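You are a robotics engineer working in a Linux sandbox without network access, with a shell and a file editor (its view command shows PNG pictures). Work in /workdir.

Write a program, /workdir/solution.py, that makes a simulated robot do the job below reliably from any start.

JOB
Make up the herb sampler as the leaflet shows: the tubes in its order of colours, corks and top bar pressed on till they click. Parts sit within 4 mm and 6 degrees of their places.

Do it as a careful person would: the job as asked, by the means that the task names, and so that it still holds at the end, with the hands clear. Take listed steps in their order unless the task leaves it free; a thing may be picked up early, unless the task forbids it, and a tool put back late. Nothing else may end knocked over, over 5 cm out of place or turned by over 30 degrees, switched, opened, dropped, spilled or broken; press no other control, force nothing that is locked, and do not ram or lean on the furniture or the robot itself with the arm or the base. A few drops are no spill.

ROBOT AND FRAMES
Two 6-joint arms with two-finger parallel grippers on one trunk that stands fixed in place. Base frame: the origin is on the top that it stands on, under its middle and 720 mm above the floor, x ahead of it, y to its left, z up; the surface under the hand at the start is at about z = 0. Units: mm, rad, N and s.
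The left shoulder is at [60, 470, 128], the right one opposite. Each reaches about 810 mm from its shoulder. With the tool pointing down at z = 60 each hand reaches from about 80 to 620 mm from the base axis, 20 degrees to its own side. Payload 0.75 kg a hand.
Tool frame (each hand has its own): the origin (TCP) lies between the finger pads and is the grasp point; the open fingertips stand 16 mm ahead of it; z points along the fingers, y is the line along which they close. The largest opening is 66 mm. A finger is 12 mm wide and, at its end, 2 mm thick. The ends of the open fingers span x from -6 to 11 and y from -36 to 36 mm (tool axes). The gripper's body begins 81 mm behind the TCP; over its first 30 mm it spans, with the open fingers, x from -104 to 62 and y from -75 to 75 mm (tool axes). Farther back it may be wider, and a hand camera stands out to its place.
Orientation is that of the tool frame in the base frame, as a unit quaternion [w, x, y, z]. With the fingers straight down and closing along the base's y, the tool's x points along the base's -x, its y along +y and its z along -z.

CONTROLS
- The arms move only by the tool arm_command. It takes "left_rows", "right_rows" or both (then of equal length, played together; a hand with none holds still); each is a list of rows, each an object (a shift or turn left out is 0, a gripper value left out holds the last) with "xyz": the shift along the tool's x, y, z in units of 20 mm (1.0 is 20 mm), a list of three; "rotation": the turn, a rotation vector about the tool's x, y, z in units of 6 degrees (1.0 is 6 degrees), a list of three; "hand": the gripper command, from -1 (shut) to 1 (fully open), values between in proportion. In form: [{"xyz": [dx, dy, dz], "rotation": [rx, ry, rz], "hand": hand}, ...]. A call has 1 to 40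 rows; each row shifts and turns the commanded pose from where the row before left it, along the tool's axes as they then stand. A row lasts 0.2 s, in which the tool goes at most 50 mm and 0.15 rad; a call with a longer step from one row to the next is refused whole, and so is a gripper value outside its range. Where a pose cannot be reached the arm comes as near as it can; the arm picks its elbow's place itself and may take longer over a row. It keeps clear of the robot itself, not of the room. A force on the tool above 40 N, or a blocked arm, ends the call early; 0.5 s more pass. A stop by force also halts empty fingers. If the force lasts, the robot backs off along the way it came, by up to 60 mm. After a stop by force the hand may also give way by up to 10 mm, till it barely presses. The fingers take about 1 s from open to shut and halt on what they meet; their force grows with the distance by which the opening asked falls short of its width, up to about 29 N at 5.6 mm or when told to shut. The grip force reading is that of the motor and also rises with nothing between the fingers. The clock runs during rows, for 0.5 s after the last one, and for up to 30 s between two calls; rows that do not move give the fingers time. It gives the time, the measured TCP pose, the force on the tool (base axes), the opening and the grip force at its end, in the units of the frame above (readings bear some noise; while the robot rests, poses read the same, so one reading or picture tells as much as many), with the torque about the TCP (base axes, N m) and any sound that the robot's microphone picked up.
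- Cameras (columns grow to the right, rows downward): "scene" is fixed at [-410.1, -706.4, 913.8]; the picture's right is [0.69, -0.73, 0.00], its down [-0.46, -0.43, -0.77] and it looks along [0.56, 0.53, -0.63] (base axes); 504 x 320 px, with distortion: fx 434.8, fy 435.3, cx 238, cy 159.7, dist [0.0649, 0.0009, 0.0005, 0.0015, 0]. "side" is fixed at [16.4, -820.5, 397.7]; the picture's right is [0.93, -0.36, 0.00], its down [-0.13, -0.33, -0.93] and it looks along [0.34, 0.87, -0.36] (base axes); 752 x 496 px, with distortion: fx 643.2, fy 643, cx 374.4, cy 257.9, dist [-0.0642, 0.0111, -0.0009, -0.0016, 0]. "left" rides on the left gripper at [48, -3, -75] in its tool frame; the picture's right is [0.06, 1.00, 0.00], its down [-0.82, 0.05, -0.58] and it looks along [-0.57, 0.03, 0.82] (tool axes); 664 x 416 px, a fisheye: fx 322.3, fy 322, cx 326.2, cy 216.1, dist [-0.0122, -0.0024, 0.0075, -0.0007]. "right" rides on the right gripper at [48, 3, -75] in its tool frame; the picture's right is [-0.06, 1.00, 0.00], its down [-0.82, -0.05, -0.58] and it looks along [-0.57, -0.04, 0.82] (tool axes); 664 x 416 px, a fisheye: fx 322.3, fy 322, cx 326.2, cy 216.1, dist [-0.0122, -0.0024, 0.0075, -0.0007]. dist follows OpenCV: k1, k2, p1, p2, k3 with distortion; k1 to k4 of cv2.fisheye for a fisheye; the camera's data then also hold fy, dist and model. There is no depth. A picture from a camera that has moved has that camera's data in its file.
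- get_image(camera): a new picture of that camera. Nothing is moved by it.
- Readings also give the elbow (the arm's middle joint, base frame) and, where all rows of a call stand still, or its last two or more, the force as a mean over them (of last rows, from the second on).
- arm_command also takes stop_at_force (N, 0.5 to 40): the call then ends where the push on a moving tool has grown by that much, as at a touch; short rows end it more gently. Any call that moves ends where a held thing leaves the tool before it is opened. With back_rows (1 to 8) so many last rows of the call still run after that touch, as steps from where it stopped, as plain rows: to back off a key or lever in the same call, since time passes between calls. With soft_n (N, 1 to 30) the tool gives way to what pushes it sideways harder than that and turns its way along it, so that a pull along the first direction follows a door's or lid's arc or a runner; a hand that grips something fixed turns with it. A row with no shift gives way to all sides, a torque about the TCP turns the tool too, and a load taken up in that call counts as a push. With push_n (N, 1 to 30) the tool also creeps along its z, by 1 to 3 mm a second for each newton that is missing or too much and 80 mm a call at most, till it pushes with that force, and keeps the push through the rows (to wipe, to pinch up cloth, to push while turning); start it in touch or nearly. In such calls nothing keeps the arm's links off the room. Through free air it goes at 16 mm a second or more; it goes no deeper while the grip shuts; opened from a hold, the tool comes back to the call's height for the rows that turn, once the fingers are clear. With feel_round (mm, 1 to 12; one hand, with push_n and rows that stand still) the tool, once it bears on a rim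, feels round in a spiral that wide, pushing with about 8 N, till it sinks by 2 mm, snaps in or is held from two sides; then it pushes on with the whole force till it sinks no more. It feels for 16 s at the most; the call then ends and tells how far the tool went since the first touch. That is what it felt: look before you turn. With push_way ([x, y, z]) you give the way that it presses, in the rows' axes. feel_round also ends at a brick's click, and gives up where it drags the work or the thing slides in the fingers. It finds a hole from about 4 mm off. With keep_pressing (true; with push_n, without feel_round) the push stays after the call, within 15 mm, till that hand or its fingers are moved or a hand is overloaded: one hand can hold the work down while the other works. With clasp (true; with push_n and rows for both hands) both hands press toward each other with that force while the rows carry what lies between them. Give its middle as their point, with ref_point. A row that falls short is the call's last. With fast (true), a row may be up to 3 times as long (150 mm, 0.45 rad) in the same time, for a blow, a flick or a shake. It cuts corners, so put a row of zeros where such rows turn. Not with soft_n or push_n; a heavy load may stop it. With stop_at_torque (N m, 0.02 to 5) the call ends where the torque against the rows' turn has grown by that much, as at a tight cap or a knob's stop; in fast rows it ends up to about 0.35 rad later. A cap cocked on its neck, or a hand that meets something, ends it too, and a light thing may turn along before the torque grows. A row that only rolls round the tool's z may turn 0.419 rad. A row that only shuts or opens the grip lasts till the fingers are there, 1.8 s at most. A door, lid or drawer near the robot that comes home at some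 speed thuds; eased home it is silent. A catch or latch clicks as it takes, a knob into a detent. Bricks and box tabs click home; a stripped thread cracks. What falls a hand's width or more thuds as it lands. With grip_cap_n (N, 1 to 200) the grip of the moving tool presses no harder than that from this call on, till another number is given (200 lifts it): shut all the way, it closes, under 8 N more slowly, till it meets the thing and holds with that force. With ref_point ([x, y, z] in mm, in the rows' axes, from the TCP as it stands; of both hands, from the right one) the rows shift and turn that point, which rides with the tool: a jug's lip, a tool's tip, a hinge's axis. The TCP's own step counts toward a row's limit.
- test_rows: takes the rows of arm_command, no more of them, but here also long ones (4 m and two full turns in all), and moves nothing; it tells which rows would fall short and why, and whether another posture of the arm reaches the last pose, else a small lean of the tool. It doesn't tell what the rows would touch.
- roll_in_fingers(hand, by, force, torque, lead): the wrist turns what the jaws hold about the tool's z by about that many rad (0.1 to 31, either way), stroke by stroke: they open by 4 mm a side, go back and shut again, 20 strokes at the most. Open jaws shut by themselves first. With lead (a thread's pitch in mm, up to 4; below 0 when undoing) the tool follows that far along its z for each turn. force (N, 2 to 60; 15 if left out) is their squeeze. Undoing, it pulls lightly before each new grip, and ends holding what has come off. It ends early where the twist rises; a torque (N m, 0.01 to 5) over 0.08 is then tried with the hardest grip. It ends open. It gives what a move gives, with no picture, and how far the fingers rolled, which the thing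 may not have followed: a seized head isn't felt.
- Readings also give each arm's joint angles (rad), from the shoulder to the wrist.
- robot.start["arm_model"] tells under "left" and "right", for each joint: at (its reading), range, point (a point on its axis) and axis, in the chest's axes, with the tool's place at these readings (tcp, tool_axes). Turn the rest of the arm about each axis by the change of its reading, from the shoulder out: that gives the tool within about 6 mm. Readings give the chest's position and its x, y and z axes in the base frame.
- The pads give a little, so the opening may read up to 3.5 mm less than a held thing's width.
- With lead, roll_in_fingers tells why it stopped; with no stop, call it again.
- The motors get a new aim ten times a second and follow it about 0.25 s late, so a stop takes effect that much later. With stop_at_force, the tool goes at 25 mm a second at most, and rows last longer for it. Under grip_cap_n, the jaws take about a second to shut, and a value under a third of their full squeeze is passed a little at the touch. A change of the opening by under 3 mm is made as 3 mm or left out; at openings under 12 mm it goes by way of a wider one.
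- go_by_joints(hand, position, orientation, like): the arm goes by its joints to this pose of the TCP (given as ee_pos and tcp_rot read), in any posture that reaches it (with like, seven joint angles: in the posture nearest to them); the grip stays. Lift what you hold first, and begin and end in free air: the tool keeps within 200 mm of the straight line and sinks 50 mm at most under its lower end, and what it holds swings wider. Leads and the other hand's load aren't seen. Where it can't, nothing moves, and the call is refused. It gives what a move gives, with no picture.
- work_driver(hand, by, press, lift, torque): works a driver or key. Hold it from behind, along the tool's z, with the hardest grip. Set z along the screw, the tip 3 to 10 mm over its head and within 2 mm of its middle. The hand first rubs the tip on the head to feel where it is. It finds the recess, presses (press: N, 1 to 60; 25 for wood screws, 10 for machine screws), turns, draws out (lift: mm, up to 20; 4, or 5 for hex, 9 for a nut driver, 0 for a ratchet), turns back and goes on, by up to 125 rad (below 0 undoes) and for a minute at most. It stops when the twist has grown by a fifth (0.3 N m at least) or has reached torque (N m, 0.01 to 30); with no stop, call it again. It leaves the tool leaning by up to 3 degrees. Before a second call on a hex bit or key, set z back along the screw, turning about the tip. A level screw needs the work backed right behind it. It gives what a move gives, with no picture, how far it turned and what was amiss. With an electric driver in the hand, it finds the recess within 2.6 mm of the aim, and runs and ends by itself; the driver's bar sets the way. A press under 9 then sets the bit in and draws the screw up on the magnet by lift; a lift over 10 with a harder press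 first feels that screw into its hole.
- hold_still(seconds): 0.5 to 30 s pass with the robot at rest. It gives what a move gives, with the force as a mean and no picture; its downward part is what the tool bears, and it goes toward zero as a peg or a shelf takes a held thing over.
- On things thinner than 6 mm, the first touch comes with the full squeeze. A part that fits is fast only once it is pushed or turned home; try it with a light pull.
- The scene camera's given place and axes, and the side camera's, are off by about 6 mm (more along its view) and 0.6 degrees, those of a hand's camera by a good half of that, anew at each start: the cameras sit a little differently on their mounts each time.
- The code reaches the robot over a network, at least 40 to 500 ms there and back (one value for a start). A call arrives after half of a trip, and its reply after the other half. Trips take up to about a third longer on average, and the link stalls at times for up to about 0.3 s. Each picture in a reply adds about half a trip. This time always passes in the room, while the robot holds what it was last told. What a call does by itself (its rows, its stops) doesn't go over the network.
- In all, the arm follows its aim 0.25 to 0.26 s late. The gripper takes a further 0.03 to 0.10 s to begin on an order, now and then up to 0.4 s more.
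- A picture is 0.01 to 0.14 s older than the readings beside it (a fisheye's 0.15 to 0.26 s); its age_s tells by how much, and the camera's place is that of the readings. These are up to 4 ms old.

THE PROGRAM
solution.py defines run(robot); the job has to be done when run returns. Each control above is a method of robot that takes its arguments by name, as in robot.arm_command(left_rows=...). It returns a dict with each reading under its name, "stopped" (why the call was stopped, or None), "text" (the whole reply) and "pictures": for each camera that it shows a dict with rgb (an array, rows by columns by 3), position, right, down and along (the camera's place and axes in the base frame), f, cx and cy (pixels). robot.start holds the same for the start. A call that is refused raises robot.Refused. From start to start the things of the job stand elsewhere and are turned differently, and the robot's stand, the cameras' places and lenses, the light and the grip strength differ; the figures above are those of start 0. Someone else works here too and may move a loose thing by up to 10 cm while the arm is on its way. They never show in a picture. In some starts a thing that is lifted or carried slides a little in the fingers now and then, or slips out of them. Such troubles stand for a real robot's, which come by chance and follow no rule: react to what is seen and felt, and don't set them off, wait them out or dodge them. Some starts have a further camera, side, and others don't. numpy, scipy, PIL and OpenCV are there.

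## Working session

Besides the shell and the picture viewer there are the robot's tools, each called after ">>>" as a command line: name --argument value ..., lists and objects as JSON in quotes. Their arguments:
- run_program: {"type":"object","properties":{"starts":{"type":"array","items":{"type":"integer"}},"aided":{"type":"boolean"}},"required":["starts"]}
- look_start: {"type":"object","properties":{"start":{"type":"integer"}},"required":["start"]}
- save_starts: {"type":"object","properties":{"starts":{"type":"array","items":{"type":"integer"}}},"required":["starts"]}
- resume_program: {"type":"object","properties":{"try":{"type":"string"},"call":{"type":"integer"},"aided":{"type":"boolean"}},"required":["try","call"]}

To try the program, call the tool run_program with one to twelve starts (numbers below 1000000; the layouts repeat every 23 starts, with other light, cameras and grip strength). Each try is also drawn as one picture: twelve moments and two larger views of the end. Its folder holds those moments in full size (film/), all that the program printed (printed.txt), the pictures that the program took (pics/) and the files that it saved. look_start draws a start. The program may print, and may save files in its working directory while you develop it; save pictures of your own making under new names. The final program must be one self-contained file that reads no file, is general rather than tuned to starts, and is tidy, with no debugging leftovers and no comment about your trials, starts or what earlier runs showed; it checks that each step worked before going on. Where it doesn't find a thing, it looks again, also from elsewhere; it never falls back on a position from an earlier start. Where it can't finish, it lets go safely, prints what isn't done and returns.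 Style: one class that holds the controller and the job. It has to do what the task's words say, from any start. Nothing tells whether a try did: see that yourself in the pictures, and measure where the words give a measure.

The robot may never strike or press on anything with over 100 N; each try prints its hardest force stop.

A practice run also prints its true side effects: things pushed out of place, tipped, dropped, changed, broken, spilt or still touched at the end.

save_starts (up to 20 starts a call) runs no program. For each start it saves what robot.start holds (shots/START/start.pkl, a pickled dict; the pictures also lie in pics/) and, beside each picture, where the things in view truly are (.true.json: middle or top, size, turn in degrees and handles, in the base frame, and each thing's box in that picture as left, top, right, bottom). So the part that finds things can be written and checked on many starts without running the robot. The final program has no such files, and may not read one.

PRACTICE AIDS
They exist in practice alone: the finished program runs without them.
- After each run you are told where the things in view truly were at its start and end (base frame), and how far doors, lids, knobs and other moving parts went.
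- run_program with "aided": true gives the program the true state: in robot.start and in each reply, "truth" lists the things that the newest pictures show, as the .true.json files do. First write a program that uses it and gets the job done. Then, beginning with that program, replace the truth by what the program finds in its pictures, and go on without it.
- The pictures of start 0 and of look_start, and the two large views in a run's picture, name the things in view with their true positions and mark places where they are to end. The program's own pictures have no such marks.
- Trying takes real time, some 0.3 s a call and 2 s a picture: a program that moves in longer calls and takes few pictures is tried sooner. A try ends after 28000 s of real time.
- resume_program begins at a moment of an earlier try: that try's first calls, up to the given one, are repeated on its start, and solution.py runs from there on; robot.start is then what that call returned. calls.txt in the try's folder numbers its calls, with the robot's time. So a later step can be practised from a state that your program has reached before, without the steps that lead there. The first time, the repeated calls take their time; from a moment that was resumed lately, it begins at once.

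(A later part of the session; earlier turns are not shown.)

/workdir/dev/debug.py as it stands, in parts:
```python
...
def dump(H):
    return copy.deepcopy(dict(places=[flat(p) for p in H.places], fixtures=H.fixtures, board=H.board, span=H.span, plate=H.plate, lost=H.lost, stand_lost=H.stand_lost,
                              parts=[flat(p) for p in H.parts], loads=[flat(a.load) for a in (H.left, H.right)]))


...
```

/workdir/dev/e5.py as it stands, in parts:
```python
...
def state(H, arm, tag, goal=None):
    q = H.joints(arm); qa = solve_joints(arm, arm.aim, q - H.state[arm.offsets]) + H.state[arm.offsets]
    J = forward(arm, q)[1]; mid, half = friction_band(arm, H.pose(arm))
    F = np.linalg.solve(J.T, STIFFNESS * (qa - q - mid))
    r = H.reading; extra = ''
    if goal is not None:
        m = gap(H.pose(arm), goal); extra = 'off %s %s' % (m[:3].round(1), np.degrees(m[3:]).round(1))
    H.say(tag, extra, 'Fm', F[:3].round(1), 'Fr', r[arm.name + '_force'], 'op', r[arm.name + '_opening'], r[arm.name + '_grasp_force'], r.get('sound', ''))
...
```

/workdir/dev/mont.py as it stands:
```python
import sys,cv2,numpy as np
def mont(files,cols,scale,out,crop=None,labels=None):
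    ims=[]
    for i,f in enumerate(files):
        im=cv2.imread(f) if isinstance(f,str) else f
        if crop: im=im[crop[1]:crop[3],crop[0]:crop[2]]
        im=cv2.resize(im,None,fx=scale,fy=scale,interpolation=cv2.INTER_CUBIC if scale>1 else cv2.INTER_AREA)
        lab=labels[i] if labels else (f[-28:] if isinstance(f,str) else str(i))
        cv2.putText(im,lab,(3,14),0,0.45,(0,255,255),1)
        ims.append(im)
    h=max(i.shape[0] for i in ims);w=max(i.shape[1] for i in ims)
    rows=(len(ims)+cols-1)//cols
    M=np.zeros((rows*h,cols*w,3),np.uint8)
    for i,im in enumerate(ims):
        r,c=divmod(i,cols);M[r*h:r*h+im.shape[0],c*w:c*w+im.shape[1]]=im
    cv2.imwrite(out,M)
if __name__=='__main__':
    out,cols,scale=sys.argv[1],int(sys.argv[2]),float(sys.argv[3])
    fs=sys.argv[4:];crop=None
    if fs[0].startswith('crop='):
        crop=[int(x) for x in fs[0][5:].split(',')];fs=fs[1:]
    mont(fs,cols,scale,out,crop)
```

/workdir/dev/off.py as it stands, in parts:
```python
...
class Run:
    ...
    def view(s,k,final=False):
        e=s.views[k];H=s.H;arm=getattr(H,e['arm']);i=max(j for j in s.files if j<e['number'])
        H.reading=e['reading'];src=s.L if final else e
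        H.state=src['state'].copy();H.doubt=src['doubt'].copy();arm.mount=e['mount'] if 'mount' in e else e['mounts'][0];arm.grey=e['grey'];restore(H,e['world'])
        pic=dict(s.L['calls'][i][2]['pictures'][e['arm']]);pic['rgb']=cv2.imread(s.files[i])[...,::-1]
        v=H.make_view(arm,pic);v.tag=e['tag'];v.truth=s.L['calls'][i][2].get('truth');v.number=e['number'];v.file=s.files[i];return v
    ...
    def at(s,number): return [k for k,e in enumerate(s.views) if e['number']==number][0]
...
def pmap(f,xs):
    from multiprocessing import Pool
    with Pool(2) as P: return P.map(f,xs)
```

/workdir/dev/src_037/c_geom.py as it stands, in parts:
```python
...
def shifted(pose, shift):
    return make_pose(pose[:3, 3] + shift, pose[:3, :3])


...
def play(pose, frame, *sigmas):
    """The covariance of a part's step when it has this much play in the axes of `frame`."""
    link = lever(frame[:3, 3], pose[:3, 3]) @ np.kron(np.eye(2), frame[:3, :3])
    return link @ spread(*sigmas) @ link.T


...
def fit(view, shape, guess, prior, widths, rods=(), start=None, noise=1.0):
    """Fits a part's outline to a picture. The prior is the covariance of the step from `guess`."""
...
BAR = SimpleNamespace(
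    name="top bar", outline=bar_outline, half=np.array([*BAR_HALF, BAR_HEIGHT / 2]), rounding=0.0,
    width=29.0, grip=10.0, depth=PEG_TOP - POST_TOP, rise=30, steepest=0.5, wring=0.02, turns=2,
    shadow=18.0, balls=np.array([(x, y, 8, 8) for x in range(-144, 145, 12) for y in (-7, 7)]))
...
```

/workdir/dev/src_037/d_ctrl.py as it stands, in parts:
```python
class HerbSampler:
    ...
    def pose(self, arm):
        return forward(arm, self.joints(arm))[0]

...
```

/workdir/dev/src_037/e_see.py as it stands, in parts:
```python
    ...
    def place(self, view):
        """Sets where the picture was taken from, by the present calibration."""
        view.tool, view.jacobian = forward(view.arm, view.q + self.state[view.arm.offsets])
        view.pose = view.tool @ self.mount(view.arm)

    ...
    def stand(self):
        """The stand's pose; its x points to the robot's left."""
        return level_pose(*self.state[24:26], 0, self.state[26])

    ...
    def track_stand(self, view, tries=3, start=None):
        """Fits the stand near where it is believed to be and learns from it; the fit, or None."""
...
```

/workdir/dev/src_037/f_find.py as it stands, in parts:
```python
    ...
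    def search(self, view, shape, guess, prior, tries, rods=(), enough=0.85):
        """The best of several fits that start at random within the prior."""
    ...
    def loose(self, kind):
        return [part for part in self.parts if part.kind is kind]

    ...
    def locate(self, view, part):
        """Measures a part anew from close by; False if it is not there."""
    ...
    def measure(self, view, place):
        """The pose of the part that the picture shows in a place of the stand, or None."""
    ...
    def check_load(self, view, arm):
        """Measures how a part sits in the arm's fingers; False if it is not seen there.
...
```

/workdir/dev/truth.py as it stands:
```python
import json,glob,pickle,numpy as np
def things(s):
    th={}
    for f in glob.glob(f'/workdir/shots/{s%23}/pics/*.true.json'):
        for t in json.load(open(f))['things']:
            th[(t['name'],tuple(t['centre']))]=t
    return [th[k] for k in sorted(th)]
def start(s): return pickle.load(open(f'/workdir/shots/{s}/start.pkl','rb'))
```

View /tmp/a.png

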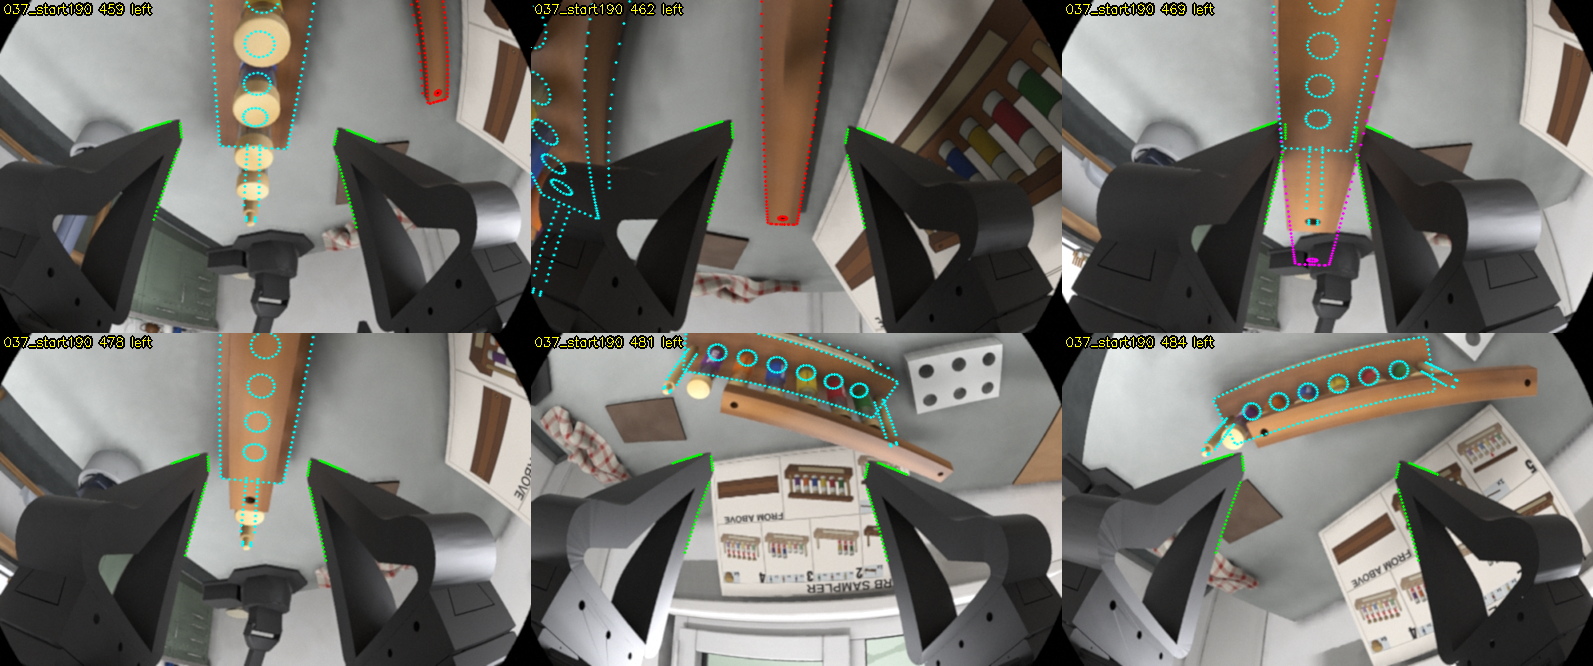

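```bash
cd /workdir/dev; sed -n '/def mask_fingers/,$p' src/e_see.py | tail -n +14; grep -n "^def \|^class " src/c_geom.py | tr '\n' ' '
```

```text
    def learn(self, view, guess, found, link, extra):
        """Updates the calibration from a fit whose step from `guess` is link @ state + noise."""
        prior = link @ self.doubt @ link.T + extra
        gain = self.doubt @ link.T @ np.linalg.inv(prior)
        self.state = self.state + gain @ gap(found.pose, guess)
        self.place(view)
        return self.doubt - gain @ (prior - found.doubt) @ gain.T

    def link(self, view, guess, rides=False):
        """How a thing at `guess` would seem to move for an error in each calibrated value."""
        link = np.zeros((6, len(self.state)))
        link[:, view.arm.mounting] = -lever(view.pose[:3, 3], guess[:3, 3]) @ np.kron(np.eye(2), view.pose[:3, :3])
        if not rides:
            link[:, view.arm.offsets] = -lever(view.tool[:3, 3], guess[:3, 3]) @ view.jacobian
        return link

    def calibrate_mount(self, views):
        """Finds how the camera sits on the hand, from the edges of the fingers, which stay put in all pictures."""
        view = SimpleNamespace(**vars(views[-1]))
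        view.smooth, view.clear = np.mean([each.smooth for each in views], axis=0), np.ones_like(view.clear)
        self.place(view)
        outline = finger_outline(view.opening)
        slopes = np.sort([np.linalg.norm(np.gradient(each.smooth, axis=(0, 1)), axis=(0, 3)) for each in views], 0)
        lasting = cv2.GaussianBlur(np.minimum(slopes[1], 0.03), (0, 0), 1.5)
        weights = np.concatenate([np.full(count, 1 / count) for *_, count in FINGER_EDGES * 2])
        shifts = np.mgrid[-10:11, -10:11, -18:19:1.5].reshape(3, -1).T
        pixels = project(view.lens, in_picture(view, view.tool, outline)[0] - shifts[:, None])
        shift = shifts[(sample(lasting, pixels) @ weights).argmax()]
        link, extra = self.link(view, view.tool, rides=True), spread(0.3, 0.1, 0.3, 0.002, 0.002, 0.002)
        found = fit(view, lambda eye: outline, view.tool, link @ self.doubt @ link.T + extra,
                    (4, 3, 2), start=shifted(view.tool, -view.pose[:3, :3] @ shift), noise=0.5)
        if found.share > 0.88:
            self.doubt = self.learn(view, view.tool, found, link, extra)
            for each in views:
                self.place(each)
                self.mask_fingers(each)
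        return found.share > 0.88

    def stand(self):
        """The stand's pose; its x points to the robot's left."""
        return level_pose(*self.state[24:26], 0, self.state[26])

    def rods(self):
        """What may hide parts of the stand: the things in it, and those in the hands."""
        things = [(arm.load.kind, self.pose(arm) @ arm.load.held) for arm in self.arms if arm.load]
        things += self.fitted()
        return [(*apply(pose, kind.balls[[0, -1], :3] * (1, 0, 1)), kind.shadow) for kind, pose in things]

    def fitted(self):
        """Kind and pose of each part that has been put in its place."""
        return [(place.kind, self.stand() @ place.seat) for place in self.places if place.filled]

    def expect_stand(self, view):
        """How errors in the calibrated values would seem to move the stand, and the covariance of that."""
        self.place(view)
        link = self.link(view, self.stand())
        link[[0, 1, 5], 24:] = np.eye(3)
        return link, link @ self.doubt @ link.T + STAND_PLAY

    def track_stand(self, view, tries=3, start=None):
        """Fits the stand near where it is believed to be and learns from it; the fit, or None."""
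        self.doubt[24:, 24:] += spread(0.3, 0.3, 0.001)
        before, rods = self.state.copy(), self.rods()
        for final in (False, True):
            guess, (link, prior) = self.stand(), self.expect_stand(view)
            found = fit(view, stand_outline, guess, prior, (4, 3, 2), rods, start, noise=1.5)
            for attempt in range(0 if final else tries):
                if found.share > 0.8:
                    break
                near = nudge(guess, (attempt > 0) * self.random.normal(size=6) * (6, 6, 5, 0.03, 0.03, 0.02))
                other = fit(view, stand_outline, guess, prior, (14, 10, 7, 4, 3, 2), rods, near, noise=1.5)
                found = other if other.hits > found.hits else found
            expected = np.linalg.norm(gap(found.pose, guess) * [1, 1, 1, 150, 150, 150]) < 4
            if found.share < 0.62 or found.hits < (15 if expected and not final else 40):
                self.state = before
                self.place(view)
                return None
            seen = inverse(view.pose) @ found.pose
            doubt = self.learn(view, guess, found, link, STAND_PLAY)
            start = view.pose @ seen
            if final or expected:
                self.doubt = doubt
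                return found

    def teak(self, view):
        """+1 where the picture shows the colour of teak, -1 where it does not, 0 where hidden."""
        teak = (view.hue > 13) & (view.hue < 33 + 12 * view.glare) & (view.saturation > 0.28) & (view.light > 0.4)
        return (2 * teak.astype(np.float32) - 1) * view.clear

    def free_stand(self, pose):
        """Takes the stand to be somewhere about this pose, whatever was known of it."""
        self.state[24:] = *pose[:2, 3], self.state[26] + wrapped(2 * (heading(pose[:3, 0]) - self.state[26])) / 2
        self.doubt[24:], self.doubt[:, 24:] = 0, 0
        self.doubt[24:, 24:] = spread(30, 30, 0.2)

    def find_stand(self, view):
        """Searches the whole picture for the stand, which may have been moved; the fit, or None."""
        self.place(view)
        points, pixels = top_view(view, STAND_TOP, *TABLE, 4)
        (length, width), rim = STAND_HALF, 14
        patches = [(0, 0, length + rim, width + rim, -0.7), (0, 0, length, width, 1), (0, 0, 120, 10, 0)]
        score, index, yaw = best_placing(sample(self.teak(view), pixels), patches, np.radians(np.arange(0, 180, 3)), 4)
        before = self.state.copy(), self.doubt.copy()
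        for near in [level_pose(*points[index][:2], 0, yaw)] * int(score > 0.25) + [self.stand()]:
            self.free_stand(near)
            found = self.track_stand(view, 25)
            seen = inverse(view.pose) @ self.stand()
            self.state, self.doubt = (part.copy() for part in before)
            _, prior = self.expect_stand(view)
            if found and found.share > 0.7 and found.hits > 70:
                step = gap(view.pose @ seen, self.stand())
                if step @ np.linalg.solve(prior, step) > 30:
                    self.free_stand(view.pose @ seen)
                return self.track_stand(view, 0, view.pose @ seen)
        return None
3:def unit(v): 7:def turn(vector): 11:def make_pose(position=(0, 0, 0), rotation=np.eye(3)): 17:def level_pose(x, y, z, yaw=0.0): 21:def inverse(pose): 25:def apply(pose, points): 29:def nudge(pose, step): 34:def shifted(pose, shift): 38:def gap(to, start): 44:def heading(vector): 48:def direction(angle): 52:def wrapped(angle): 56:def tool_axes(facing, lean=0.0, roll=0.0): 62:def spread(*sigmas): 66:def lever(origin, point): 71:def play(pose, frame, *sigmas): 77:def distance_to(points, solids): 90:def forward(arm, q): 102:def stretch(arm, pose): 107:def twist(arm, pose): 112:def lean_of(pose): 116:def backed(pose, distance): 120:def lookout(arm, place): 125:def gaze(arm, point, facing, lean, distance): 131:def trace(arm, start, goal, speed, ease=True): 143:def follow(arm, poses, q=None, reserve=0.1): 164:def solve_joints(arm, pose, q): 176:def friction_band(arm, pose): 186:def project(lens, points): 194:def pixels_of(view, points): 198:def rays_of(view, pixels): 207:def on_level(view, pixels, z): 212:def sample(image, pixels): 218:def top_view(view, z, corner, size, cell): 225:def behind(points, eye, rods): 242:def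 line(start, end, count): 248:def ring(centre, radius, count): 254:def arc(middle, z, radius, span, count): 261:def flanks(eye, x, low, high, count): 273:def box_outline(eye, half, bottom, top, spacing): 285:def stand_outline(eye): 294:def tube_outline(eye): 306:def cork_outline(eye): 317:def bar_outline(eye): 323:def finger_outline(opening): 332:def in_picture(view, pose, outline): 341:def find_edges(view, pixels, normals, width): 357:def fit(view, shape, guess, prior, widths, rods=(), start=None, noise=1.0): 385:def merit(found): 390:def best_placing(evidence, patches, yaws, cell): 406:def peaks(score, size, least, most): 412:def hue_gap(one, other): 436:def make_place(kind, name, x, z, colour=None): 442:def middle_of(kind, pose): 446:def same_part(one, other): 453:def tilt_of(pose): 457:def leaning(pose): 462:def lowest(kind, pose): 469:def resting(kind, spot, level, tilt=0.0, toward=0.0): 475:def solid_of(kind, pose): 479:def spins(pose, count=24): 484:def hand_balls(opening): 489:def room(poses, balls, solids, margin): 
```

```bash
cd /workdir/dev; sed -n '/^def bar_outline/,/^def [a-z_]*(.*$/p' src/c_geom.py; sed -n '/^def line(/,/^def stand_outline/p' src/c_geom.py; sed -n '/def find_bars/,/^    def locate/p' src/f_find.py; grep -n "BAR = \|^BAR\b" -A3 src/c_geom.py; cat off.py
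```

```text
def bar_outline(eye):
    ends = [line((x, -13, BAR_HEIGHT), (x, 13, BAR_HEIGHT), 6) for x in (-BAR_HALF[0], BAR_HALF[0])]
    holes = [ring((x, 0, BAR_HEIGHT), PEG_RADIUS, 12) for x in (-POST_X, POST_X)]
    return np.vstack([box_outline(eye, BAR_HALF, 0.5, BAR_HEIGHT, 6), *ends, *holes])


def finger_outline(opening):
def line(start, end, count):
    start, end = np.array(start, float), np.array(end, float)
    steps = (np.arange(count)[:, None] + 0.5) / count
    return np.c_[start + steps * (end - start), np.tile(unit(end - start), (count, 1))]


def ring(centre, radius, count):
    angles = 2 * np.pi * np.arange(count) / count
    cos, sin, zero = np.cos(angles), np.sin(angles), np.zeros(count)
    return np.c_[centre + radius * np.c_[cos, sin, zero], -sin, cos, zero]


def arc(middle, z, radius, span, count):
    """Part of a level ring about the z axis, `span` to either side of the heading `middle`."""
    angles = middle + np.linspace(-span, span, count)
    cos, sin, zero = np.cos(angles), np.sin(angles), np.zeros(count)
    return np.c_[radius * cos, radius * sin, zero + z, -sin, cos, zero]


def flanks(eye, x, low, high, count):
    """The two sides of an upright cone at (x, 0); low and high are each (z, radius)."""
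    to_eye = eye[:2] - (x, 0)
    radius = low[1] + (high[1] - low[1]) * (eye[2] - low[0]) / (high[0] - low[0])
    if np.linalg.norm(to_eye) < 1.15 * abs(radius):
        return np.zeros((0, 6))
    half = np.arccos(radius / np.linalg.norm(to_eye))
    sides = [direction(heading(to_eye) + sign * half) for sign in (1, -1)]
    return np.vstack([line((x, 0, low[0]) + low[1] * side, (x, 0, high[0]) + high[1] * side, count)
                      for side in sides])


def box_outline(eye, half, bottom, top, spacing):
    corners = np.array([(1, -1), (1, 1), (-1, 1), (-1, -1), (1, -1)]) * half
    edges = []
    for start, end in zip(corners, corners[1:]):
        count = max(4, int(np.linalg.norm(end - start) / spacing))
        edges.append(line((*start, top), (*end, top), count))
        middle = (start + end) / 2
        if unit(middle) @ unit(eye - (*middle, top))[:2] > 0.3:
            edges.append(line((*start, bottom), (*end, bottom), count // 2))
    return np.vstack(edges)


def stand_outline(eye):
    def find_bars(self, view):
        """The top bar, if this picture shows it on the table."""
        points, pixels = top_view(view, BAR_HEIGHT, *TABLE, 3)
        (length, width), rim = BAR_HALF, 18
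        patches = [(0, 0, length + 24, width + rim, -0.8), (0, 0, length + 3, width + 7, 0),
                   (0, 0, length, width - 3, 1)]
        score, index, yaw = best_placing(sample(self.teak(view) * self.off_the_stand(view), pixels), patches,
                                         np.radians(np.arange(0, 180, 2)), 3)
        found = self.search(view, bar_outline, level_pose(*points[index][:2], 0, yaw),
                            spread(8, 8, 1, 0.004, 0.004, 0.04), 15, self.rods())
        sure = score > 0.7 and found.share > 0.75 and found.hits > 50
        return [SimpleNamespace(kind=BAR, **vars(found))] if sure else []

    def plate_side(self, view):
        """+1 or -1 for the side, along the stand's y, that bears the label plate; 0 if that is unclear."""
        side = np.sign(apply(inverse(self.stand()), view.pose[:3, 3])[1])
        face = apply(self.stand(), [(x, side * STAND_HALF[1], z) for x in range(-90, 91, 6) for z in (17, 21, 25)])
        pixels, outward = pixels_of(view, face), side * self.stand()[:3, 1]
        seen = (sample(view.clear, pixels) > 0.9) & (unit(view.pose[:3, 3] - face) @ outward > 0.25)
        teak = np.mean(sample(self.teak(view), pixels[seen])) if seen.sum() > 40 else 0
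        return -side * np.sign(teak) * (abs(teak) > 0.4)

    def read_leaflet(self, view, tubes):
        """The tubes in the order of the leaflet's finished picture, from its left; None if unseen."""
        maps, spots, free = [], [], self.off_the_stand(view)
        for tube in tubes:
            shows = cv2.GaussianBlur(self.showing(view, tube.colour) * free, (0, 0), 2.0)
            maps.append(cv2.dilate(shows, np.ones((3, 3))))
            spots += [index[::-1] for index in peaks(cv2.GaussianBlur(shows, (0, 0), 2.5), 11, 0.12, 25)]
        best, order = 0.24, None
        for ends in product(*(on_level(view, np.reshape(spots, (-1, 2)), z) for z in LEAFLET_ROW[:, 2])):
            if 70 < np.linalg.norm(ends[0] - ends[1]) < 105 and unit(ends[0] - ends[1])[1] > 0.7:
                row = pixels_of(view, np.linspace(*ends, 6))
                table = np.transpose([sample(shows, row) for shows in maps])
                match = linear_sum_assignment(np.log(table + 0.01), maximize=True)
                score = (table[match].min() + table[match].mean()) / 2
                if table[match].min() > 0.12 and score > best:
                    best, order, found = score, [tubes[k] for k in match[1]], np.array(ends)
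        if order:
            axes = turn((heading(found[0] - found[1]) - heading(LEAFLET_ROW[0] - LEAFLET_ROW[1])) * UP)
            sheet = make_pose((found - LEAFLET_ROW @ axes.T).mean(0), axes @ turn((0, -LEAFLET_SLOPE, 0)))
            half = np.array([LEAFLET_LENGTH / 2, LEAFLET_WIDTH / 2, 30])
            self.fixtures["leaflet"] = sheet @ make_pose(half * (1, 0, -1)), half, 0.0
        return order

    def note_block(self, tubes):
        """The tubes stand in a block, along its length."""
        feet = np.array([tube.pose[:2, 3] for tube in tubes])
        yaw = heading(np.linalg.svd(feet - feet.mean(0))[2][0])
        self.fixtures["block"] = level_pose(*feet.mean(0), BLOCK_HALF[2], yaw), BLOCK_HALF, 0.0

    def note(self, view, kind):
        """Adds the parts of this kind that the picture shows to those known."""
        finder = self.find_tubes if kind is TUBE else self.find_corks if kind is CORK else self.find_bars
        for part in sorted(finder(view), key=lambda part: part.share):
            self.forget(*(known for known in self.loose(kind) if same_part(known, part)))
            self.parts.append(part)
            across = apply(part.pose, kind.balls[:, :3])[:, 1]
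            self.span = min(self.span[0], across.min() - 40), max(self.span[1], across.max() + 40)

    def loose(self, kind):
        return [part for part in self.parts if part.kind is kind]

    def forget(self, *parts):
        self.parts = [known for known in self.parts if all(known is not part for part in parts)]

    def locate(self, view, part):
430:BAR = SimpleNamespace(
431-    name="top bar", outline=bar_outline, half=np.array([*BAR_HALF, BAR_HEIGHT / 2]), rounding=0.0,
432-    width=29.0, grip=10.0, depth=PEG_TOP - POST_TOP, rise=30, steepest=0.5, wring=0.02, turns=2,
433-    shadow=18.0, balls=np.array([(x, y, 8, 8) for x in range(-144, 145, 12) for y in (-7, 7)]))
import os
os.environ['OMP_NUM_THREADS']=os.environ['OPENBLAS_NUM_THREADS']='1'
"""offline access to the pictures of a run"""
import pickle,glob,os,json,copy
from sol import *
cv2.setNumThreads(0)
from mont import mont
import truth
exec(open('/workdir/dev/debug.py').read())
class Fake:
    class Refused(Exception): pass
class Run:
        s.path=path if os.path.isdir(path) else '/workdir/runs/'+path
        s.L=pickle.load(open(s.path+'/log.pkl','rb'));s.seed=int(s.path.rstrip('/').split('start')[-1])
        files=sorted((f for f in glob.glob(s.path+'/pics/*.png') if not os.path.basename(f).startswith('000_')),key=lambda f:int(os.path.basename(f).split('_')[0]))
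        gi=[i for i,c in enumerate(s.L['calls']) if c[0]=='get_image']
        s.files=dict(zip(gi,files[len(files)-len(gi):]));s.views=s.L['views']
        r=Fake();r.start=s.L['start'];s.H=HerbSampler(r)
    def view(s,k,final=False):
        e=s.views[k];H=s.H;arm=getattr(H,e['arm']);i=max(j for j in s.files if j<e['number'])
        H.reading=e['reading'];src=s.L if final else e
        H.state=src['state'].copy();H.doubt=src['doubt'].copy();arm.mount=e['mount'] if 'mount' in e else e['mounts'][0];arm.grey=e['grey'];restore(H,e['world'])
        pic=dict(s.L['calls'][i][2]['pictures'][e['arm']]);pic['rgb']=cv2.imread(s.files[i])[...,::-1]
        v=H.make_view(arm,pic);v.tag=e['tag'];v.truth=s.L['calls'][i][2].get('truth');v.number=e['number'];v.file=s.files[i];return v
    def find(s,word): return [k for k,e in enumerate(s.views) if word in e['tag']]
    def at(s,number): return [k for k,e in enumerate(s.views) if e['number']==number][0]
def image(v,scale=1):
    im=np.ascontiguousarray(v.rgb[...,::-1].astype(np.uint8))
    return cv2.resize(im,None,fx=scale,fy=scale,interpolation=cv2.INTER_CUBIC) if scale!=1 else im
def dots(im,px,scale=1,col=(255,0,255),r=1):
    for p in np.atleast_2d(px):
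        if np.isfinite(p).all() and abs(p).max()<5000: cv2.circle(im,tuple((((p+.5)*scale-.5)*16).round().astype(int).tolist()),int(r*16),col,-1,cv2.LINE_AA,4)
def outline(im,v,pose,shape,scale=1,col=(255,0,255),r=1):
    o=shape(apply(inverse(pose),v.pose[:3,3]));dots(im,pixels_of(v,apply(pose,o[:,:3])),scale,col,r)
def crop(im,c,half,scale=1):
    c=(np.array(c)*scale).astype(int);h=(np.array(half)*scale*np.ones(2)).astype(int)
    p=cv2.copyMakeBorder(im,4000//4,4000//4,4000//4,4000//4,cv2.BORDER_CONSTANT);c=np.clip(c,-1000+h,np.array(im.shape[1::-1])+1000-h)+1000
    return p[c[1]-h[1]:c[1]+h[1],c[0]-h[0]:c[0]+h[0]].copy()
def label(im,text): cv2.putText(im,text,(3,13),0,.42,(0,0,0),3);cv2.putText(im,text,(3,13),0,.42,(0,255,255),1);return im
def start_view(s,name):
    r=Fake();r.start=truth.start(s);H=HerbSampler(r);arm=getattr(H,name);r.get_image=lambda camera:r.start;r.hold_still=lambda seconds:r.start
    return H,H.look(arm)
def true_in(s,name): return json.load(open(f'/workdir/shots/{s}/pics/000_{name}.true.json'))['things']

def replay(path):
    """views in order with a calibration that is redone by the present code"""
    R=Run(path);r=Fake();r.start=R.L['start'];H=HerbSampler(r)
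    for e in R.views:
        arm=getattr(H,e['arm']);i=max(j for j in R.files if j<e['number']);H.reading=e['reading']
        if arm.mount is None: arm.mount=e['mount'] if 'mount' in e else e['mounts'][0]
        pic=dict(R.L['calls'][i][2]['pictures'][e['arm']]);pic['rgb']=cv2.imread(R.files[i])[...,::-1]
        v=H.make_view(arm,pic);v.tag=e['tag'];v.seed=R.seed;v.number=e['number'];yield H,v

def views_of(path,*tags):
    """views with the final offline calibration"""
    st=pickle.load(open(path+'/recal.pkl','rb'))
    for H,v in replay(path):
        if v.tag.startswith(tags):
            H.state,H.doubt=st[0].copy(),st[1].copy();H.place(v);H.mask_fingers(v);yield H,v
def nearest(seed,word,p):
    ts=[t for t in truth.things(seed) if word in t['name']]
    if not ts: return None,np.full(3,999.)
    t=min(ts,key=lambda t:np.linalg.norm(t['centre']-p));return t,p-t['centre']
RUNS=sorted(glob.glob('/workdir/runs/00[79]*'))
def pmap(f,xs):
    from multiprocessing import Pool
    with Pool(2) as P: return P.map(f,xs)
```

```bash
cd /workdir/dev; sed -n '225,241p;332,389p' src/c_geom.py; sed -n '/def search/,/^    def [a-z]*_[a-z]*(self, view)/p' src/f_find.py | head -40; grep -n "def off_the_stand" -A12 src/f_find.py; for r in 027 030 031 035 037; do for d in ../runs/${r}_*; do n=$(grep -n "insert . \[0.0, 0.0, 134" $d/log.txt | head -1 | cut -d: -f1); echo -n "$(basename $d | sed 's/_start/:/') L$(( ${d##*start} % 23 )) "; tail -n +$n $d/log.txt | head -12 | grep " load " | awk '{printf "%s%s ", $5, substr($6,1,1)}'; echo -n "; "; done; echo; done
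```

```text
def behind(points, eye, rods):
    """Which points are hidden from the eye by one of the rods (end, end, radius)."""
    hidden, sight = np.zeros(len(points), bool), points - eye
    for start, end, radius in rods:
        axis, offset = end - start, start - eye
        along = np.full(len(points), 0.5)
        for _ in range(4):
            part = ((offset + along[:, None] * axis) * sight).sum(1) / (sight * sight).sum(1)
            nearest = np.clip(part, 0, 1)[:, None] * sight - offset
            along = np.clip(nearest @ axis / (axis @ axis), 0, 1)
        hidden |= np.linalg.norm(nearest - along[:, None] * axis, axis=1) < radius
    return hidden


# ---------------------------------------------------------------- outlines
# An outline is an array of rows (point, tangent) in the frame of its part, as seen from `eye`.

def in_picture(view, pose, outline):
    """The outline's points in the camera's frame, their pixels and the normals there."""
    to_camera = inverse(view.pose) @ pose
    points = apply(to_camera, outline[:, :3])
    pixels = project(view.lens, points)
    along = unit(project(view.lens, points + 0.1 * outline[:, 3:] @ to_camera[:3, :3].T) - pixels)
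    return points, pixels, along[:, ::-1] * (1, -1)


def find_edges(view, pixels, normals, width):
    """Along each normal, the offset of the most likely edge and whether there is one."""
    offsets = np.arange(-width - 1, width + 1.01, 0.5)
    spots = pixels[:, None] + offsets[:, None] * normals[:, None]
    along = (normals[:, ::-1] * (1, -1))[:, None]
    profile = sum(sample(view.smooth, spots + k * along) for k in (-1, 0, 1)) / 3
    slope = np.linalg.norm(profile[:, 2:] - profile[:, :-2], axis=2)
    before, at, after = slope[:, :-2], slope[:, 1:-1], slope[:, 2:]
    offsets = offsets[2:-2]
    ridges = (at >= before) & (at >= after) & (at > view.grain)
    score = np.sqrt(at) * ridges * np.exp(-0.5 * (offsets / (0.9 * width)) ** 2)
    best = np.arange(len(pixels)), score.argmax(1)
    curve = np.minimum(before[best] - 2 * at[best] + after[best], -1e-9)
    return offsets[best[1]] + 0.25 * (before[best] - after[best]) / curve, score[best] > 0


def fit(view, shape, guess, prior, widths, rods=(), start=None, noise=1.0):
    """Fits a part's outline to a picture. The prior is the covariance of the step from `guess`."""
    pose, stiffness = guess if start is None else start, np.linalg.inv(prior)
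    eye, axes = view.pose[:3, 3], view.pose[:3, :3]
    result = SimpleNamespace(pose=guess, doubt=prior, hits=0, share=0.0)
    for width in widths:
        outline = shape(apply(inverse(pose), eye))
        _, pixels, normals = in_picture(view, pose, outline)
        seen = sample(view.clear, pixels) > 0.9
        seen &= ~behind(apply(pose, outline[:, :3]), eye, rods)
        if seen.sum() < 8:
            return result
        outline, pixels, normals = outline[seen], pixels[seen], normals[seen]
        offsets, found = find_edges(view, pixels, normals, width)
        edges = pixels + offsets[:, None] * normals
        for _ in range(3):
            points, pixels, _ = in_picture(view, pose, outline)
            misses = ((edges - pixels) * normals).sum(1)
            moved = project(view.lens, points + 0.01 * axes[:, None]) - pixels
            slopes = (moved * normals).sum(2).T / 0.01
            slopes = np.c_[slopes, np.cross(outline[:, :3] @ pose[:3, :3].T, slopes)]
            weights = found / (1 + (misses / max(0.5, width / 4)) ** 2) / noise ** 2
            doubt = np.linalg.inv(slopes.T * weights @ slopes + stiffness)
            pose = nudge(pose, doubt @ (slopes.T * weights @ misses - stiffness @ gap(pose, guess)))
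    hits = int((found & (abs(misses) < 0.9)).sum())
    return SimpleNamespace(pose=pose, doubt=doubt, hits=hits, share=hits / len(found))


def merit(found):
    """How good a cork's fit is. One on its head also fits as a lower one that stands upright, so it counts more."""
    return found.share * min(found.hits, 40) * (1.2 if tilt_of(found.pose) > 3 and found.share > 0.8 else 1)


    def search(self, view, shape, guess, prior, tries, rods=(), enough=0.85):
        """The best of several fits that start at random within the prior."""
        best = fit(view, shape, guess, prior, (5, 3, 2), rods)
        for step in self.random.multivariate_normal(np.zeros(6), prior, tries):
            if best.share > enough:
                break
            other = fit(view, shape, guess, prior, (9, 6, 4, 3, 2), rods, nudge(guess, 0.7 * step))
            best = other if other.hits > best.hits else best
        return best

    def off_the_stand(self, view):
        """1 where the picture shows neither the fingers nor the stand and what it holds."""
        free = view.clear.copy()
        for pose, half, rounding in self.stand_solids():
            corners = np.mgrid[-1:2:2, -1:2:2, -1:2:2].reshape(3, -1).T * (half + (rounding + 2, rounding + 2, 1))
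            for piece in np.linspace(-0.8, 0.8, 5):
                points = corners * (0.2, 1, 1) + (piece * corners[-1, 0], 0, 0)
                pixels = np.clip(pixels_of(view, apply(pose, points)), -2000, 2000).astype(np.int32)
                cv2.fillConvexPoly(free, cv2.convexHull(pixels), 0)
        return free

    def stand_solids(self):
        stand = self.stand()
        solids = [(stand @ level_pose(0, 0, STAND_TOP / 2), np.r_[STAND_HALF, STAND_TOP / 2], 0.0)]
        solids += [(stand @ level_pose(x, 0, PEG_TOP / 2), PEG_TOP / 2 * UP, POST_RADIUS) for x in (-POST_X, POST_X)]
        return solids + [solid_of(*part) for part in self.fitted()]

    def sleeve_colour(self, view, feet, axis=UP, across=(-8, 0, 8), heights=(49, 64, 79)):
        """The colours on the near side of the sleeves of tubes with their feet at these points."""
        side = unit(np.cross(axis, view.pose[:3, 3] - feet))
        near = np.cross(side, axis)
        spots = [feet + z * axis + y * side + np.sqrt(max(0, SLEEVE_RADIUS ** 2 - y * y)) * near
                 for z in heights for y in across]
        return np.array([sample(view.colour * view.free[..., None], pixels_of(view, spot)) for spot in spots])

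    def tube_colour(self, view, pose):
        colours = self.sleeve_colour(view, pose[None, :3, 3], pose[:3, 2])[:, 0]
        return np.median(colours[colours.any(1)], axis=0) if colours.any() else np.zeros(2)

    def find_tubes(self, view):
14:    def off_the_stand(self, view):
15-        """1 where the picture shows neither the fingers nor the stand and what it holds."""
16-        free = view.clear.copy()
17-        for pose, half, rounding in self.stand_solids():
18-            corners = np.mgrid[-1:2:2, -1:2:2, -1:2:2].reshape(3, -1).T * (half + (rounding + 2, rounding + 2, 1))
19-            for piece in np.linspace(-0.8, 0.8, 5):
20-                points = corners * (0.2, 1, 1) + (piece * corners[-1, 0], 0, 0)
21-                pixels = np.clip(pixels_of(view, apply(pose, points)), -2000, 2000).astype(np.int32)
22-                cv2.fillConvexPoly(free, cv2.convexHull(pixels), 0)
23-        return free
24-
25-    def stand_solids(self):
26-        stand = self.stand()
027:54 L8 LT RT ; 027:56 L10 LT RF RF RT ; 027:57 L11 LT RT ; 027:58 L12 RT LT ; 027:59 L13 RT LT ; 027:60 L14 LT RT ; 027:61 L15 LT RT ; 027:62 L16 LT RT ; 027:63 L17 RT LT ; 027:64 L18 LT RT ; 027:68 L22 RT LT ; 027:73 L4 RT LT ; 
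030:100 L8 LT RT ; 030:101 L9 LT RT ; 030:102 L10 LT RF RF RF ; 030:103 L11 LT RT ; 030:104 L12 RT LT ; 030:105 L13 RT LT ; 030:106 L14 LT RT ; 030:107 L15 LT RT ; 030:108 L16 LT RT ; 030:109 L17 RT LT ; 030:110 L18 LT RT ; 030:111 L19 LT RT ; 
031:112 L20 LT RT ; 031:113 L21 LT RT ; 031:114 L22 RT LT ; 031:115 L0 RT LT ; 031:116 L1 LT RF RT ; 031:117 L2 LT RT ; 031:118 L3 LT RT ; 031:119 L4 RT LT ; 031:120 L5 LT RT ; 031:121 L6 LT ; 031:122 L7 RT LT ; 031:130 L15 LT RT ; 
035:152 L14 LT RT ; 035:153 L15 ; 035:154 L16 LT RT ; 035:155 L17 RT LT ; 035:156 L18 ; 035:157 L19 ; 035:158 L20 RT LT ; 035:159 L21 LT RT ; 035:160 L22 RT LT ; 035:161 L0 RT LT ; 035:162 L1 LT RT ; 035:171 L10 LT RT ; 
037:180 L19 LT RT ; 037:181 L20 RT LT ; 037:182 L21 LT RT ; 037:183 L22 RT LT ; 037:184 L0 RT LT ; 037:185 L1 LT RT ; 037:186 L2 LT RT ; 037:187 L3 LT RT ; 037:188 L4 RT LT ; 037:189 L5 LT RT ; 037:190 L6 LT ; 037:191 L7 RT LT ; tail: invalid number of lines: ‘+’
tail: invalid number of lines: ‘+’
tail: invalid number of lines: ‘+’
```

```bash
cd /workdir/dev
cat > t110.py <<'E'
"""collect views of the bar with the pose that was (rightly) found"""
from off import *
import re
def one(d):
    if not os.path.exists(d+'/log.pkl'): return []
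    try: R=Run(d)
    except Exception as e: return []
    out=[];bar=False
    for line in open(d+'/log.txt'):
        if 'take ' in line: bar='top bar' in line
        m=re.search(r'(locate|load|measure) v(\d+) (.*)',line)
        if not m or not ('top bar' in line or m[1]=='load' and bar): continue
        if 'None' in line or 'False' in line: continue
        k=R.at(int(m[2]))
        if k+1>=len(R.views) and m[1]!='measure': continue
        v=R.view(k);H=R.H
        if m[1]=='locate':
            part=H.loose(BAR)[0];guess=part.pose;H.locate(v,part);pose=part.pose;what='locate'
        elif m[1]=='load':
            arm=[a for a in H.arms if a.load][0]
            if v.arm is not arm: H.track_stand(v)
            H.setbacks=0;guess=H.pose(arm)@arm.load.held;H.check_load(v,arm);pose=H.pose(arm)@arm.load.held;what='own' if v.arm is arm else 'watch'
        else:
            H.track_stand(v);pose=H.measure(v,H.places[-1]);guess=H.stand()@H.places[-1].seat;what='measure'
            if pose is None: continue
        out.append(dict(run=os.path.basename(d),k=k,num=v.number,what=what,pose=pose,guess=guess,state=H.state.copy()))
    return out
if __name__=='__main__':
    ds=sorted(d for r in ('027','030','031','035','037') for d in glob.glob('/workdir/runs/%s_*'%r))
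    out=sum(pmap(one,ds),[]);pickle.dump(out,open('bars.pkl','wb'))
    from collections import Counter;print(Counter(o['what'] for o in out))
E
time python3 t110.py 2>&1 | tail -5
```

```text
Counter({'own': 70, 'locate': 66, 'watch': 66, 'measure': 61})
real	0m16.223s
user	0m28.322s
sys	0m1.337s
```

```bash
cd /workdir/dev; cat > t111.py <<'E'
from off import *
from itertools import groupby
B=pickle.load(open('bars.pkl','rb'))
XS=np.arange(-108,109,9)
def one(run):
    R=Run(run);out=[]
    for b in [b for b in B if b['run']==run]:
        v=R.view(b['k']);H=R.H;H.state=b['state'].copy();H.place(v);pose=b['pose']
        rods=H.rods() if b['what']=='locate' else ()
        prior=play(pose,pose,6,0.7,1,0.005,0.005,0.003)
        fs=[fit(v,bar_outline,shifted(pose,x*pose[:3,0]),prior,(6,4,3,2),rods) for x in XS]
        out.append((b,np.array([((f.pose-pose)[:3,3]@pose[:3,0],f.hits,f.share) for f in fs])))
    return out
if __name__=='__main__':
    res=sum(pmap(one,sorted({b['run'] for b in B})),[]);pickle.dump(res,open('bars2.pkl','wb'))
    for what in ('locate','own','watch','measure'):
        rows=[]
        for b,a in res:
            if b['what']!=what: continue
            near=abs(a[:,0])<6
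            for name,m in (('h*s2',a[:,1]*a[:,2]**2),):
                i=np.where(~near,m,0).argmax();j=np.where(near,m,0).argmax()
                rows.append((m[i]/max(m[j],1e-9),b['run'],b['num'],a[i].round(2).tolist(),a[j].round(2).tolist()))
        rows.sort(reverse=True);print(what,np.percentile([r[0] for r in rows],[0,25,50,75,90]).round(2))
        for r in rows[:7]: print('  %.2f'%r[0],*r[1:])
E
time python3 t111.py
```

```text
locate [0.44 0.5  0.53 0.59 0.67]
  0.98 030_start102 416 [11.73, 65.0, 0.76] [-4.69, 68.0, 0.75]
  0.78 035_start158 498 [-10.7, 82.0, 0.89] [0.14, 91.0, 0.96]
  0.71 031_start116 539 [-11.02, 83.0, 0.85] [-0.19, 91.0, 0.96]
  0.69 027_start68 504 [-16.0, 71.0, 0.84] [0.08, 84.0, 0.92]
  0.69 030_start103 466 [-9.71, 83.0, 0.86] [-0.69, 92.0, 0.99]
  0.69 037_start181 498 [-11.55, 78.0, 0.88] [0.1, 87.0, 1.0]
  0.67 035_start158 539 [10.14, 82.0, 0.85] [0.65, 91.0, 0.98]
own [0.42 0.48 0.52 0.63 0.94]
  2.91 037_start190 469 [76.16, 54.0, 0.95] [-0.48, 49.0, 0.58]
  1.89 027_start56 469 [-7.85, 76.0, 0.89] [2.95, 60.0, 0.73]
  1.25 027_start56 446 [-6.13, 69.0, 0.8] [-1.42, 63.0, 0.75]
  1.03 035_start158 513 [46.81, 83.0, 0.84] [-3.05, 73.0, 0.88]
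  1.02 030_start102 422 [-9.52, 69.0, 0.78] [-1.85, 67.0, 0.79]
  1.01 035_start162 524 [-7.39, 82.0, 0.99] [-3.5, 81.0, 0.99]
  0.96 035_start162 543 [-6.25, 82.0, 0.99] [-4.77, 83.0, 1.0]
watch [0.21 0.43 0.51 0.6  0.69]
  1.78 031_start116 504 [72.0, 12.0, 1.0] [-0.19, 28.0, 0.49]
  0.93 031_start114 473 [42.79, 73.0, 0.5] [0.01, 63.0, 0.56]
  0.89 037_start185 511 [-8.37, 65.0, 0.66] [0.01, 67.0, 0.69]
  0.86 027_start56 456 [-9.72, 32.0, 0.56] [0.24, 32.0, 0.6]
  0.82 027_start68 520 [8.1, 72.0, 0.62] [0.03, 76.0, 0.66]
  0.69 031_start122 471 [19.53, 78.0, 0.66] [-0.01, 82.0, 0.77]
  0.69 027_start62 483 [-18.07, 86.0, 0.77] [0.03, 86.0, 0.92]
measure [0.38 0.54 0.62 0.7  0.75]
  1.64 037_start190 491 [79.71, 108.0, 0.78] [-0.61, 75.0, 0.73]
  0.97 027_start73 476 [32.54, 34.0, 0.89] [-1.85, 30.0, 0.97]
  0.94 027_start68 545 [12.04, 69.0, 0.74] [1.14, 69.0, 0.77]
  0.82 031_start118 464 [-16.72, 80.0, 0.82] [-0.38, 82.0, 0.9]
  0.76 035_start162 559 [-17.69, 85.0, 0.89] [0.49, 89.0, 1.0]
  0.76 027_start60 447 [-18.06, 82.0, 0.85] [-0.22, 86.0, 0.96]
  0.75 030_start102 460 [-17.72, 81.0, 0.83] [-0.07, 86.0, 0.92]
real	0m37.505s
user	1m11.686s
sys	0m1.127s
```

```bash
cd /workdir/dev; rm -f /tmp/a.png; python3 show.py 3 0.8 035_start158:513 027_start56:446,469 030_start102:416 027_start73:476 031_start114:473; grep -n "v513" -B8 -A6 ../runs/035_start158/log.txt | cut -c1-150; grep -n "v446" -B6 -A22 ../runs/027_start56/log.txt | cut -c1-150 | grep -v track
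```

```text
424-[504 872s]       ease [-0.9, -0.5, -3.2, 0.3] -> [-1.0, -0.4, -3.0, -0.3]
425-[505 873s]       ease [-1.0, -0.4, -3.0, -0.3] -> [-0.8, -0.3, -3.2, -0.4]
426-[506 874s]       ease [-0.8, -0.3, -3.2, -0.4] -> [-0.9, -0.3, -3.2, -0.4]
427-[507 876s]       ease [-0.9, -0.3, -3.2, -0.4] -> [-0.9, -0.3, -3.2, 0.1]
428-[508 877s]       ease [-0.9, -0.3, -3.2, 0.1] -> [-0.9, -0.3, -3.2, 0.1]
429-[509 878s]     opening 0 31.4 33.1
430-[510 880s] > set_down R [[460.0, -70.0, 0.0] [460.0, -70.0, 0.0]]
431-[511 882s]     carry R [[460.0, -70.0, 0.0] [460.0, -70.0, 0.0]] 36.00 0.95 -> 0
432:[513 884s]     load v513 R True [0.2, -0.1, 2.2][0.4, -0.1, 0.2]
433-[518 892s]     opening 42.30 42.1 0.1
434-[522 900s]     track v522 [-0.0, 0.1, 0.0][0.0, 0.0, 0.0] fit(60 0.98)
435-[522 900s] > take top bar([460.0, -70.0, 8.0] t0) plan(R [91, 18, 0] c3)
436-[525 906s]     locate v525 top bar([457.4, -70.5, 9.7] t0) -> True
437-[527 910s]     opening 0 29.1 32.9
438-[528 912s] STOPPED arm_command stopped in row 8 (right hand): the held thing left the tool; the commanded pose is now the measured one
388-[437 753s] > take top bar([444.8, 143.4, 8.9] t0) plan(L [269, 10, -13] c20)
389-[440 759s]     locate v440 top bar([445.0, 151.2, 15.1] t0) -> True
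390-[442 763s]     opening 0 30.0 31.4
391-[444 770s]     carry L [[350.8, 15.4, 134.0] [350.8, 15.4, 134.0]] 30 0.50 -> 0
392-[444 770s] > insert L [0.0, 0.0, 134.0]
393:[446 771s]     load v446 L True [-0.2, -0.1, 6.8][0.1, -0.7, -0.2]
395-[450 778s]     load v450 R False [0.0, 0.0, 0.0][0.0, 0.0, 0.0]
397-[453 782s]     load v453 R False [0.0, 0.0, 0.0][0.0, 0.0, 0.0]
399-[456 786s]     load v456 R True [1.8, 0.0, -1.3][-0.2, -0.8, 0.0]
400-[457 788s]       ease [-0.8, -2.0, -3.1, -0.2] -> [-0.5, -1.6, -1.2, -0.1]
401-[458 790s]       ease [-0.5, -1.6, -1.2, -0.1] -> [0.4, 0.1, -1.1, 0.1]
402-[459 792s]       ease [0.4, 0.1, -10.1, 0.1] -> [0.4, 1.2, -6.1, -0.0]
403-[460 794s]       wring [0.1, -0.1, 0.0, -0.4]
404-[461 796s]       ease [0.3, 1.3, -2.0, 0.4] -> [0.2, 1.4, -1.8, 0.4]
405-[462 797s]       ease [0.2, 1.4, -2.0, 0.4] -> [0.2, 1.5, -2.0, 0.4]
406-[463 800s]       wring [0.0, 0.0, -0.1, 0.0]
407-[464 801s]       ease [0.1, 1.5, -2.0, 0.4] -> [0.1, 1.5, -1.9, 0.4]
408-[465 802s]       ease [0.1, 1.5, -2.0, 0.4] -> [0.3, 1.1, -1.7, 0.4]
409-[466 803s]       ease [0.3, 1.1, -2.0, 0.4] -> [-0.1, 0.1, -0.7, -0.4]
410-[469 807s]     load v469 L True [-2.6, 0.2, -0.8][-0.2, -0.9, -0.2]
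412-[473 812s]     load v473 R False [0.0, 0.0, 0.0][0.0, 0.0, 0.0]
414-[476 817s]     load v476 R True [-4.4, 0.4, 0.8][-1.2, 1.4, -0.0]
```

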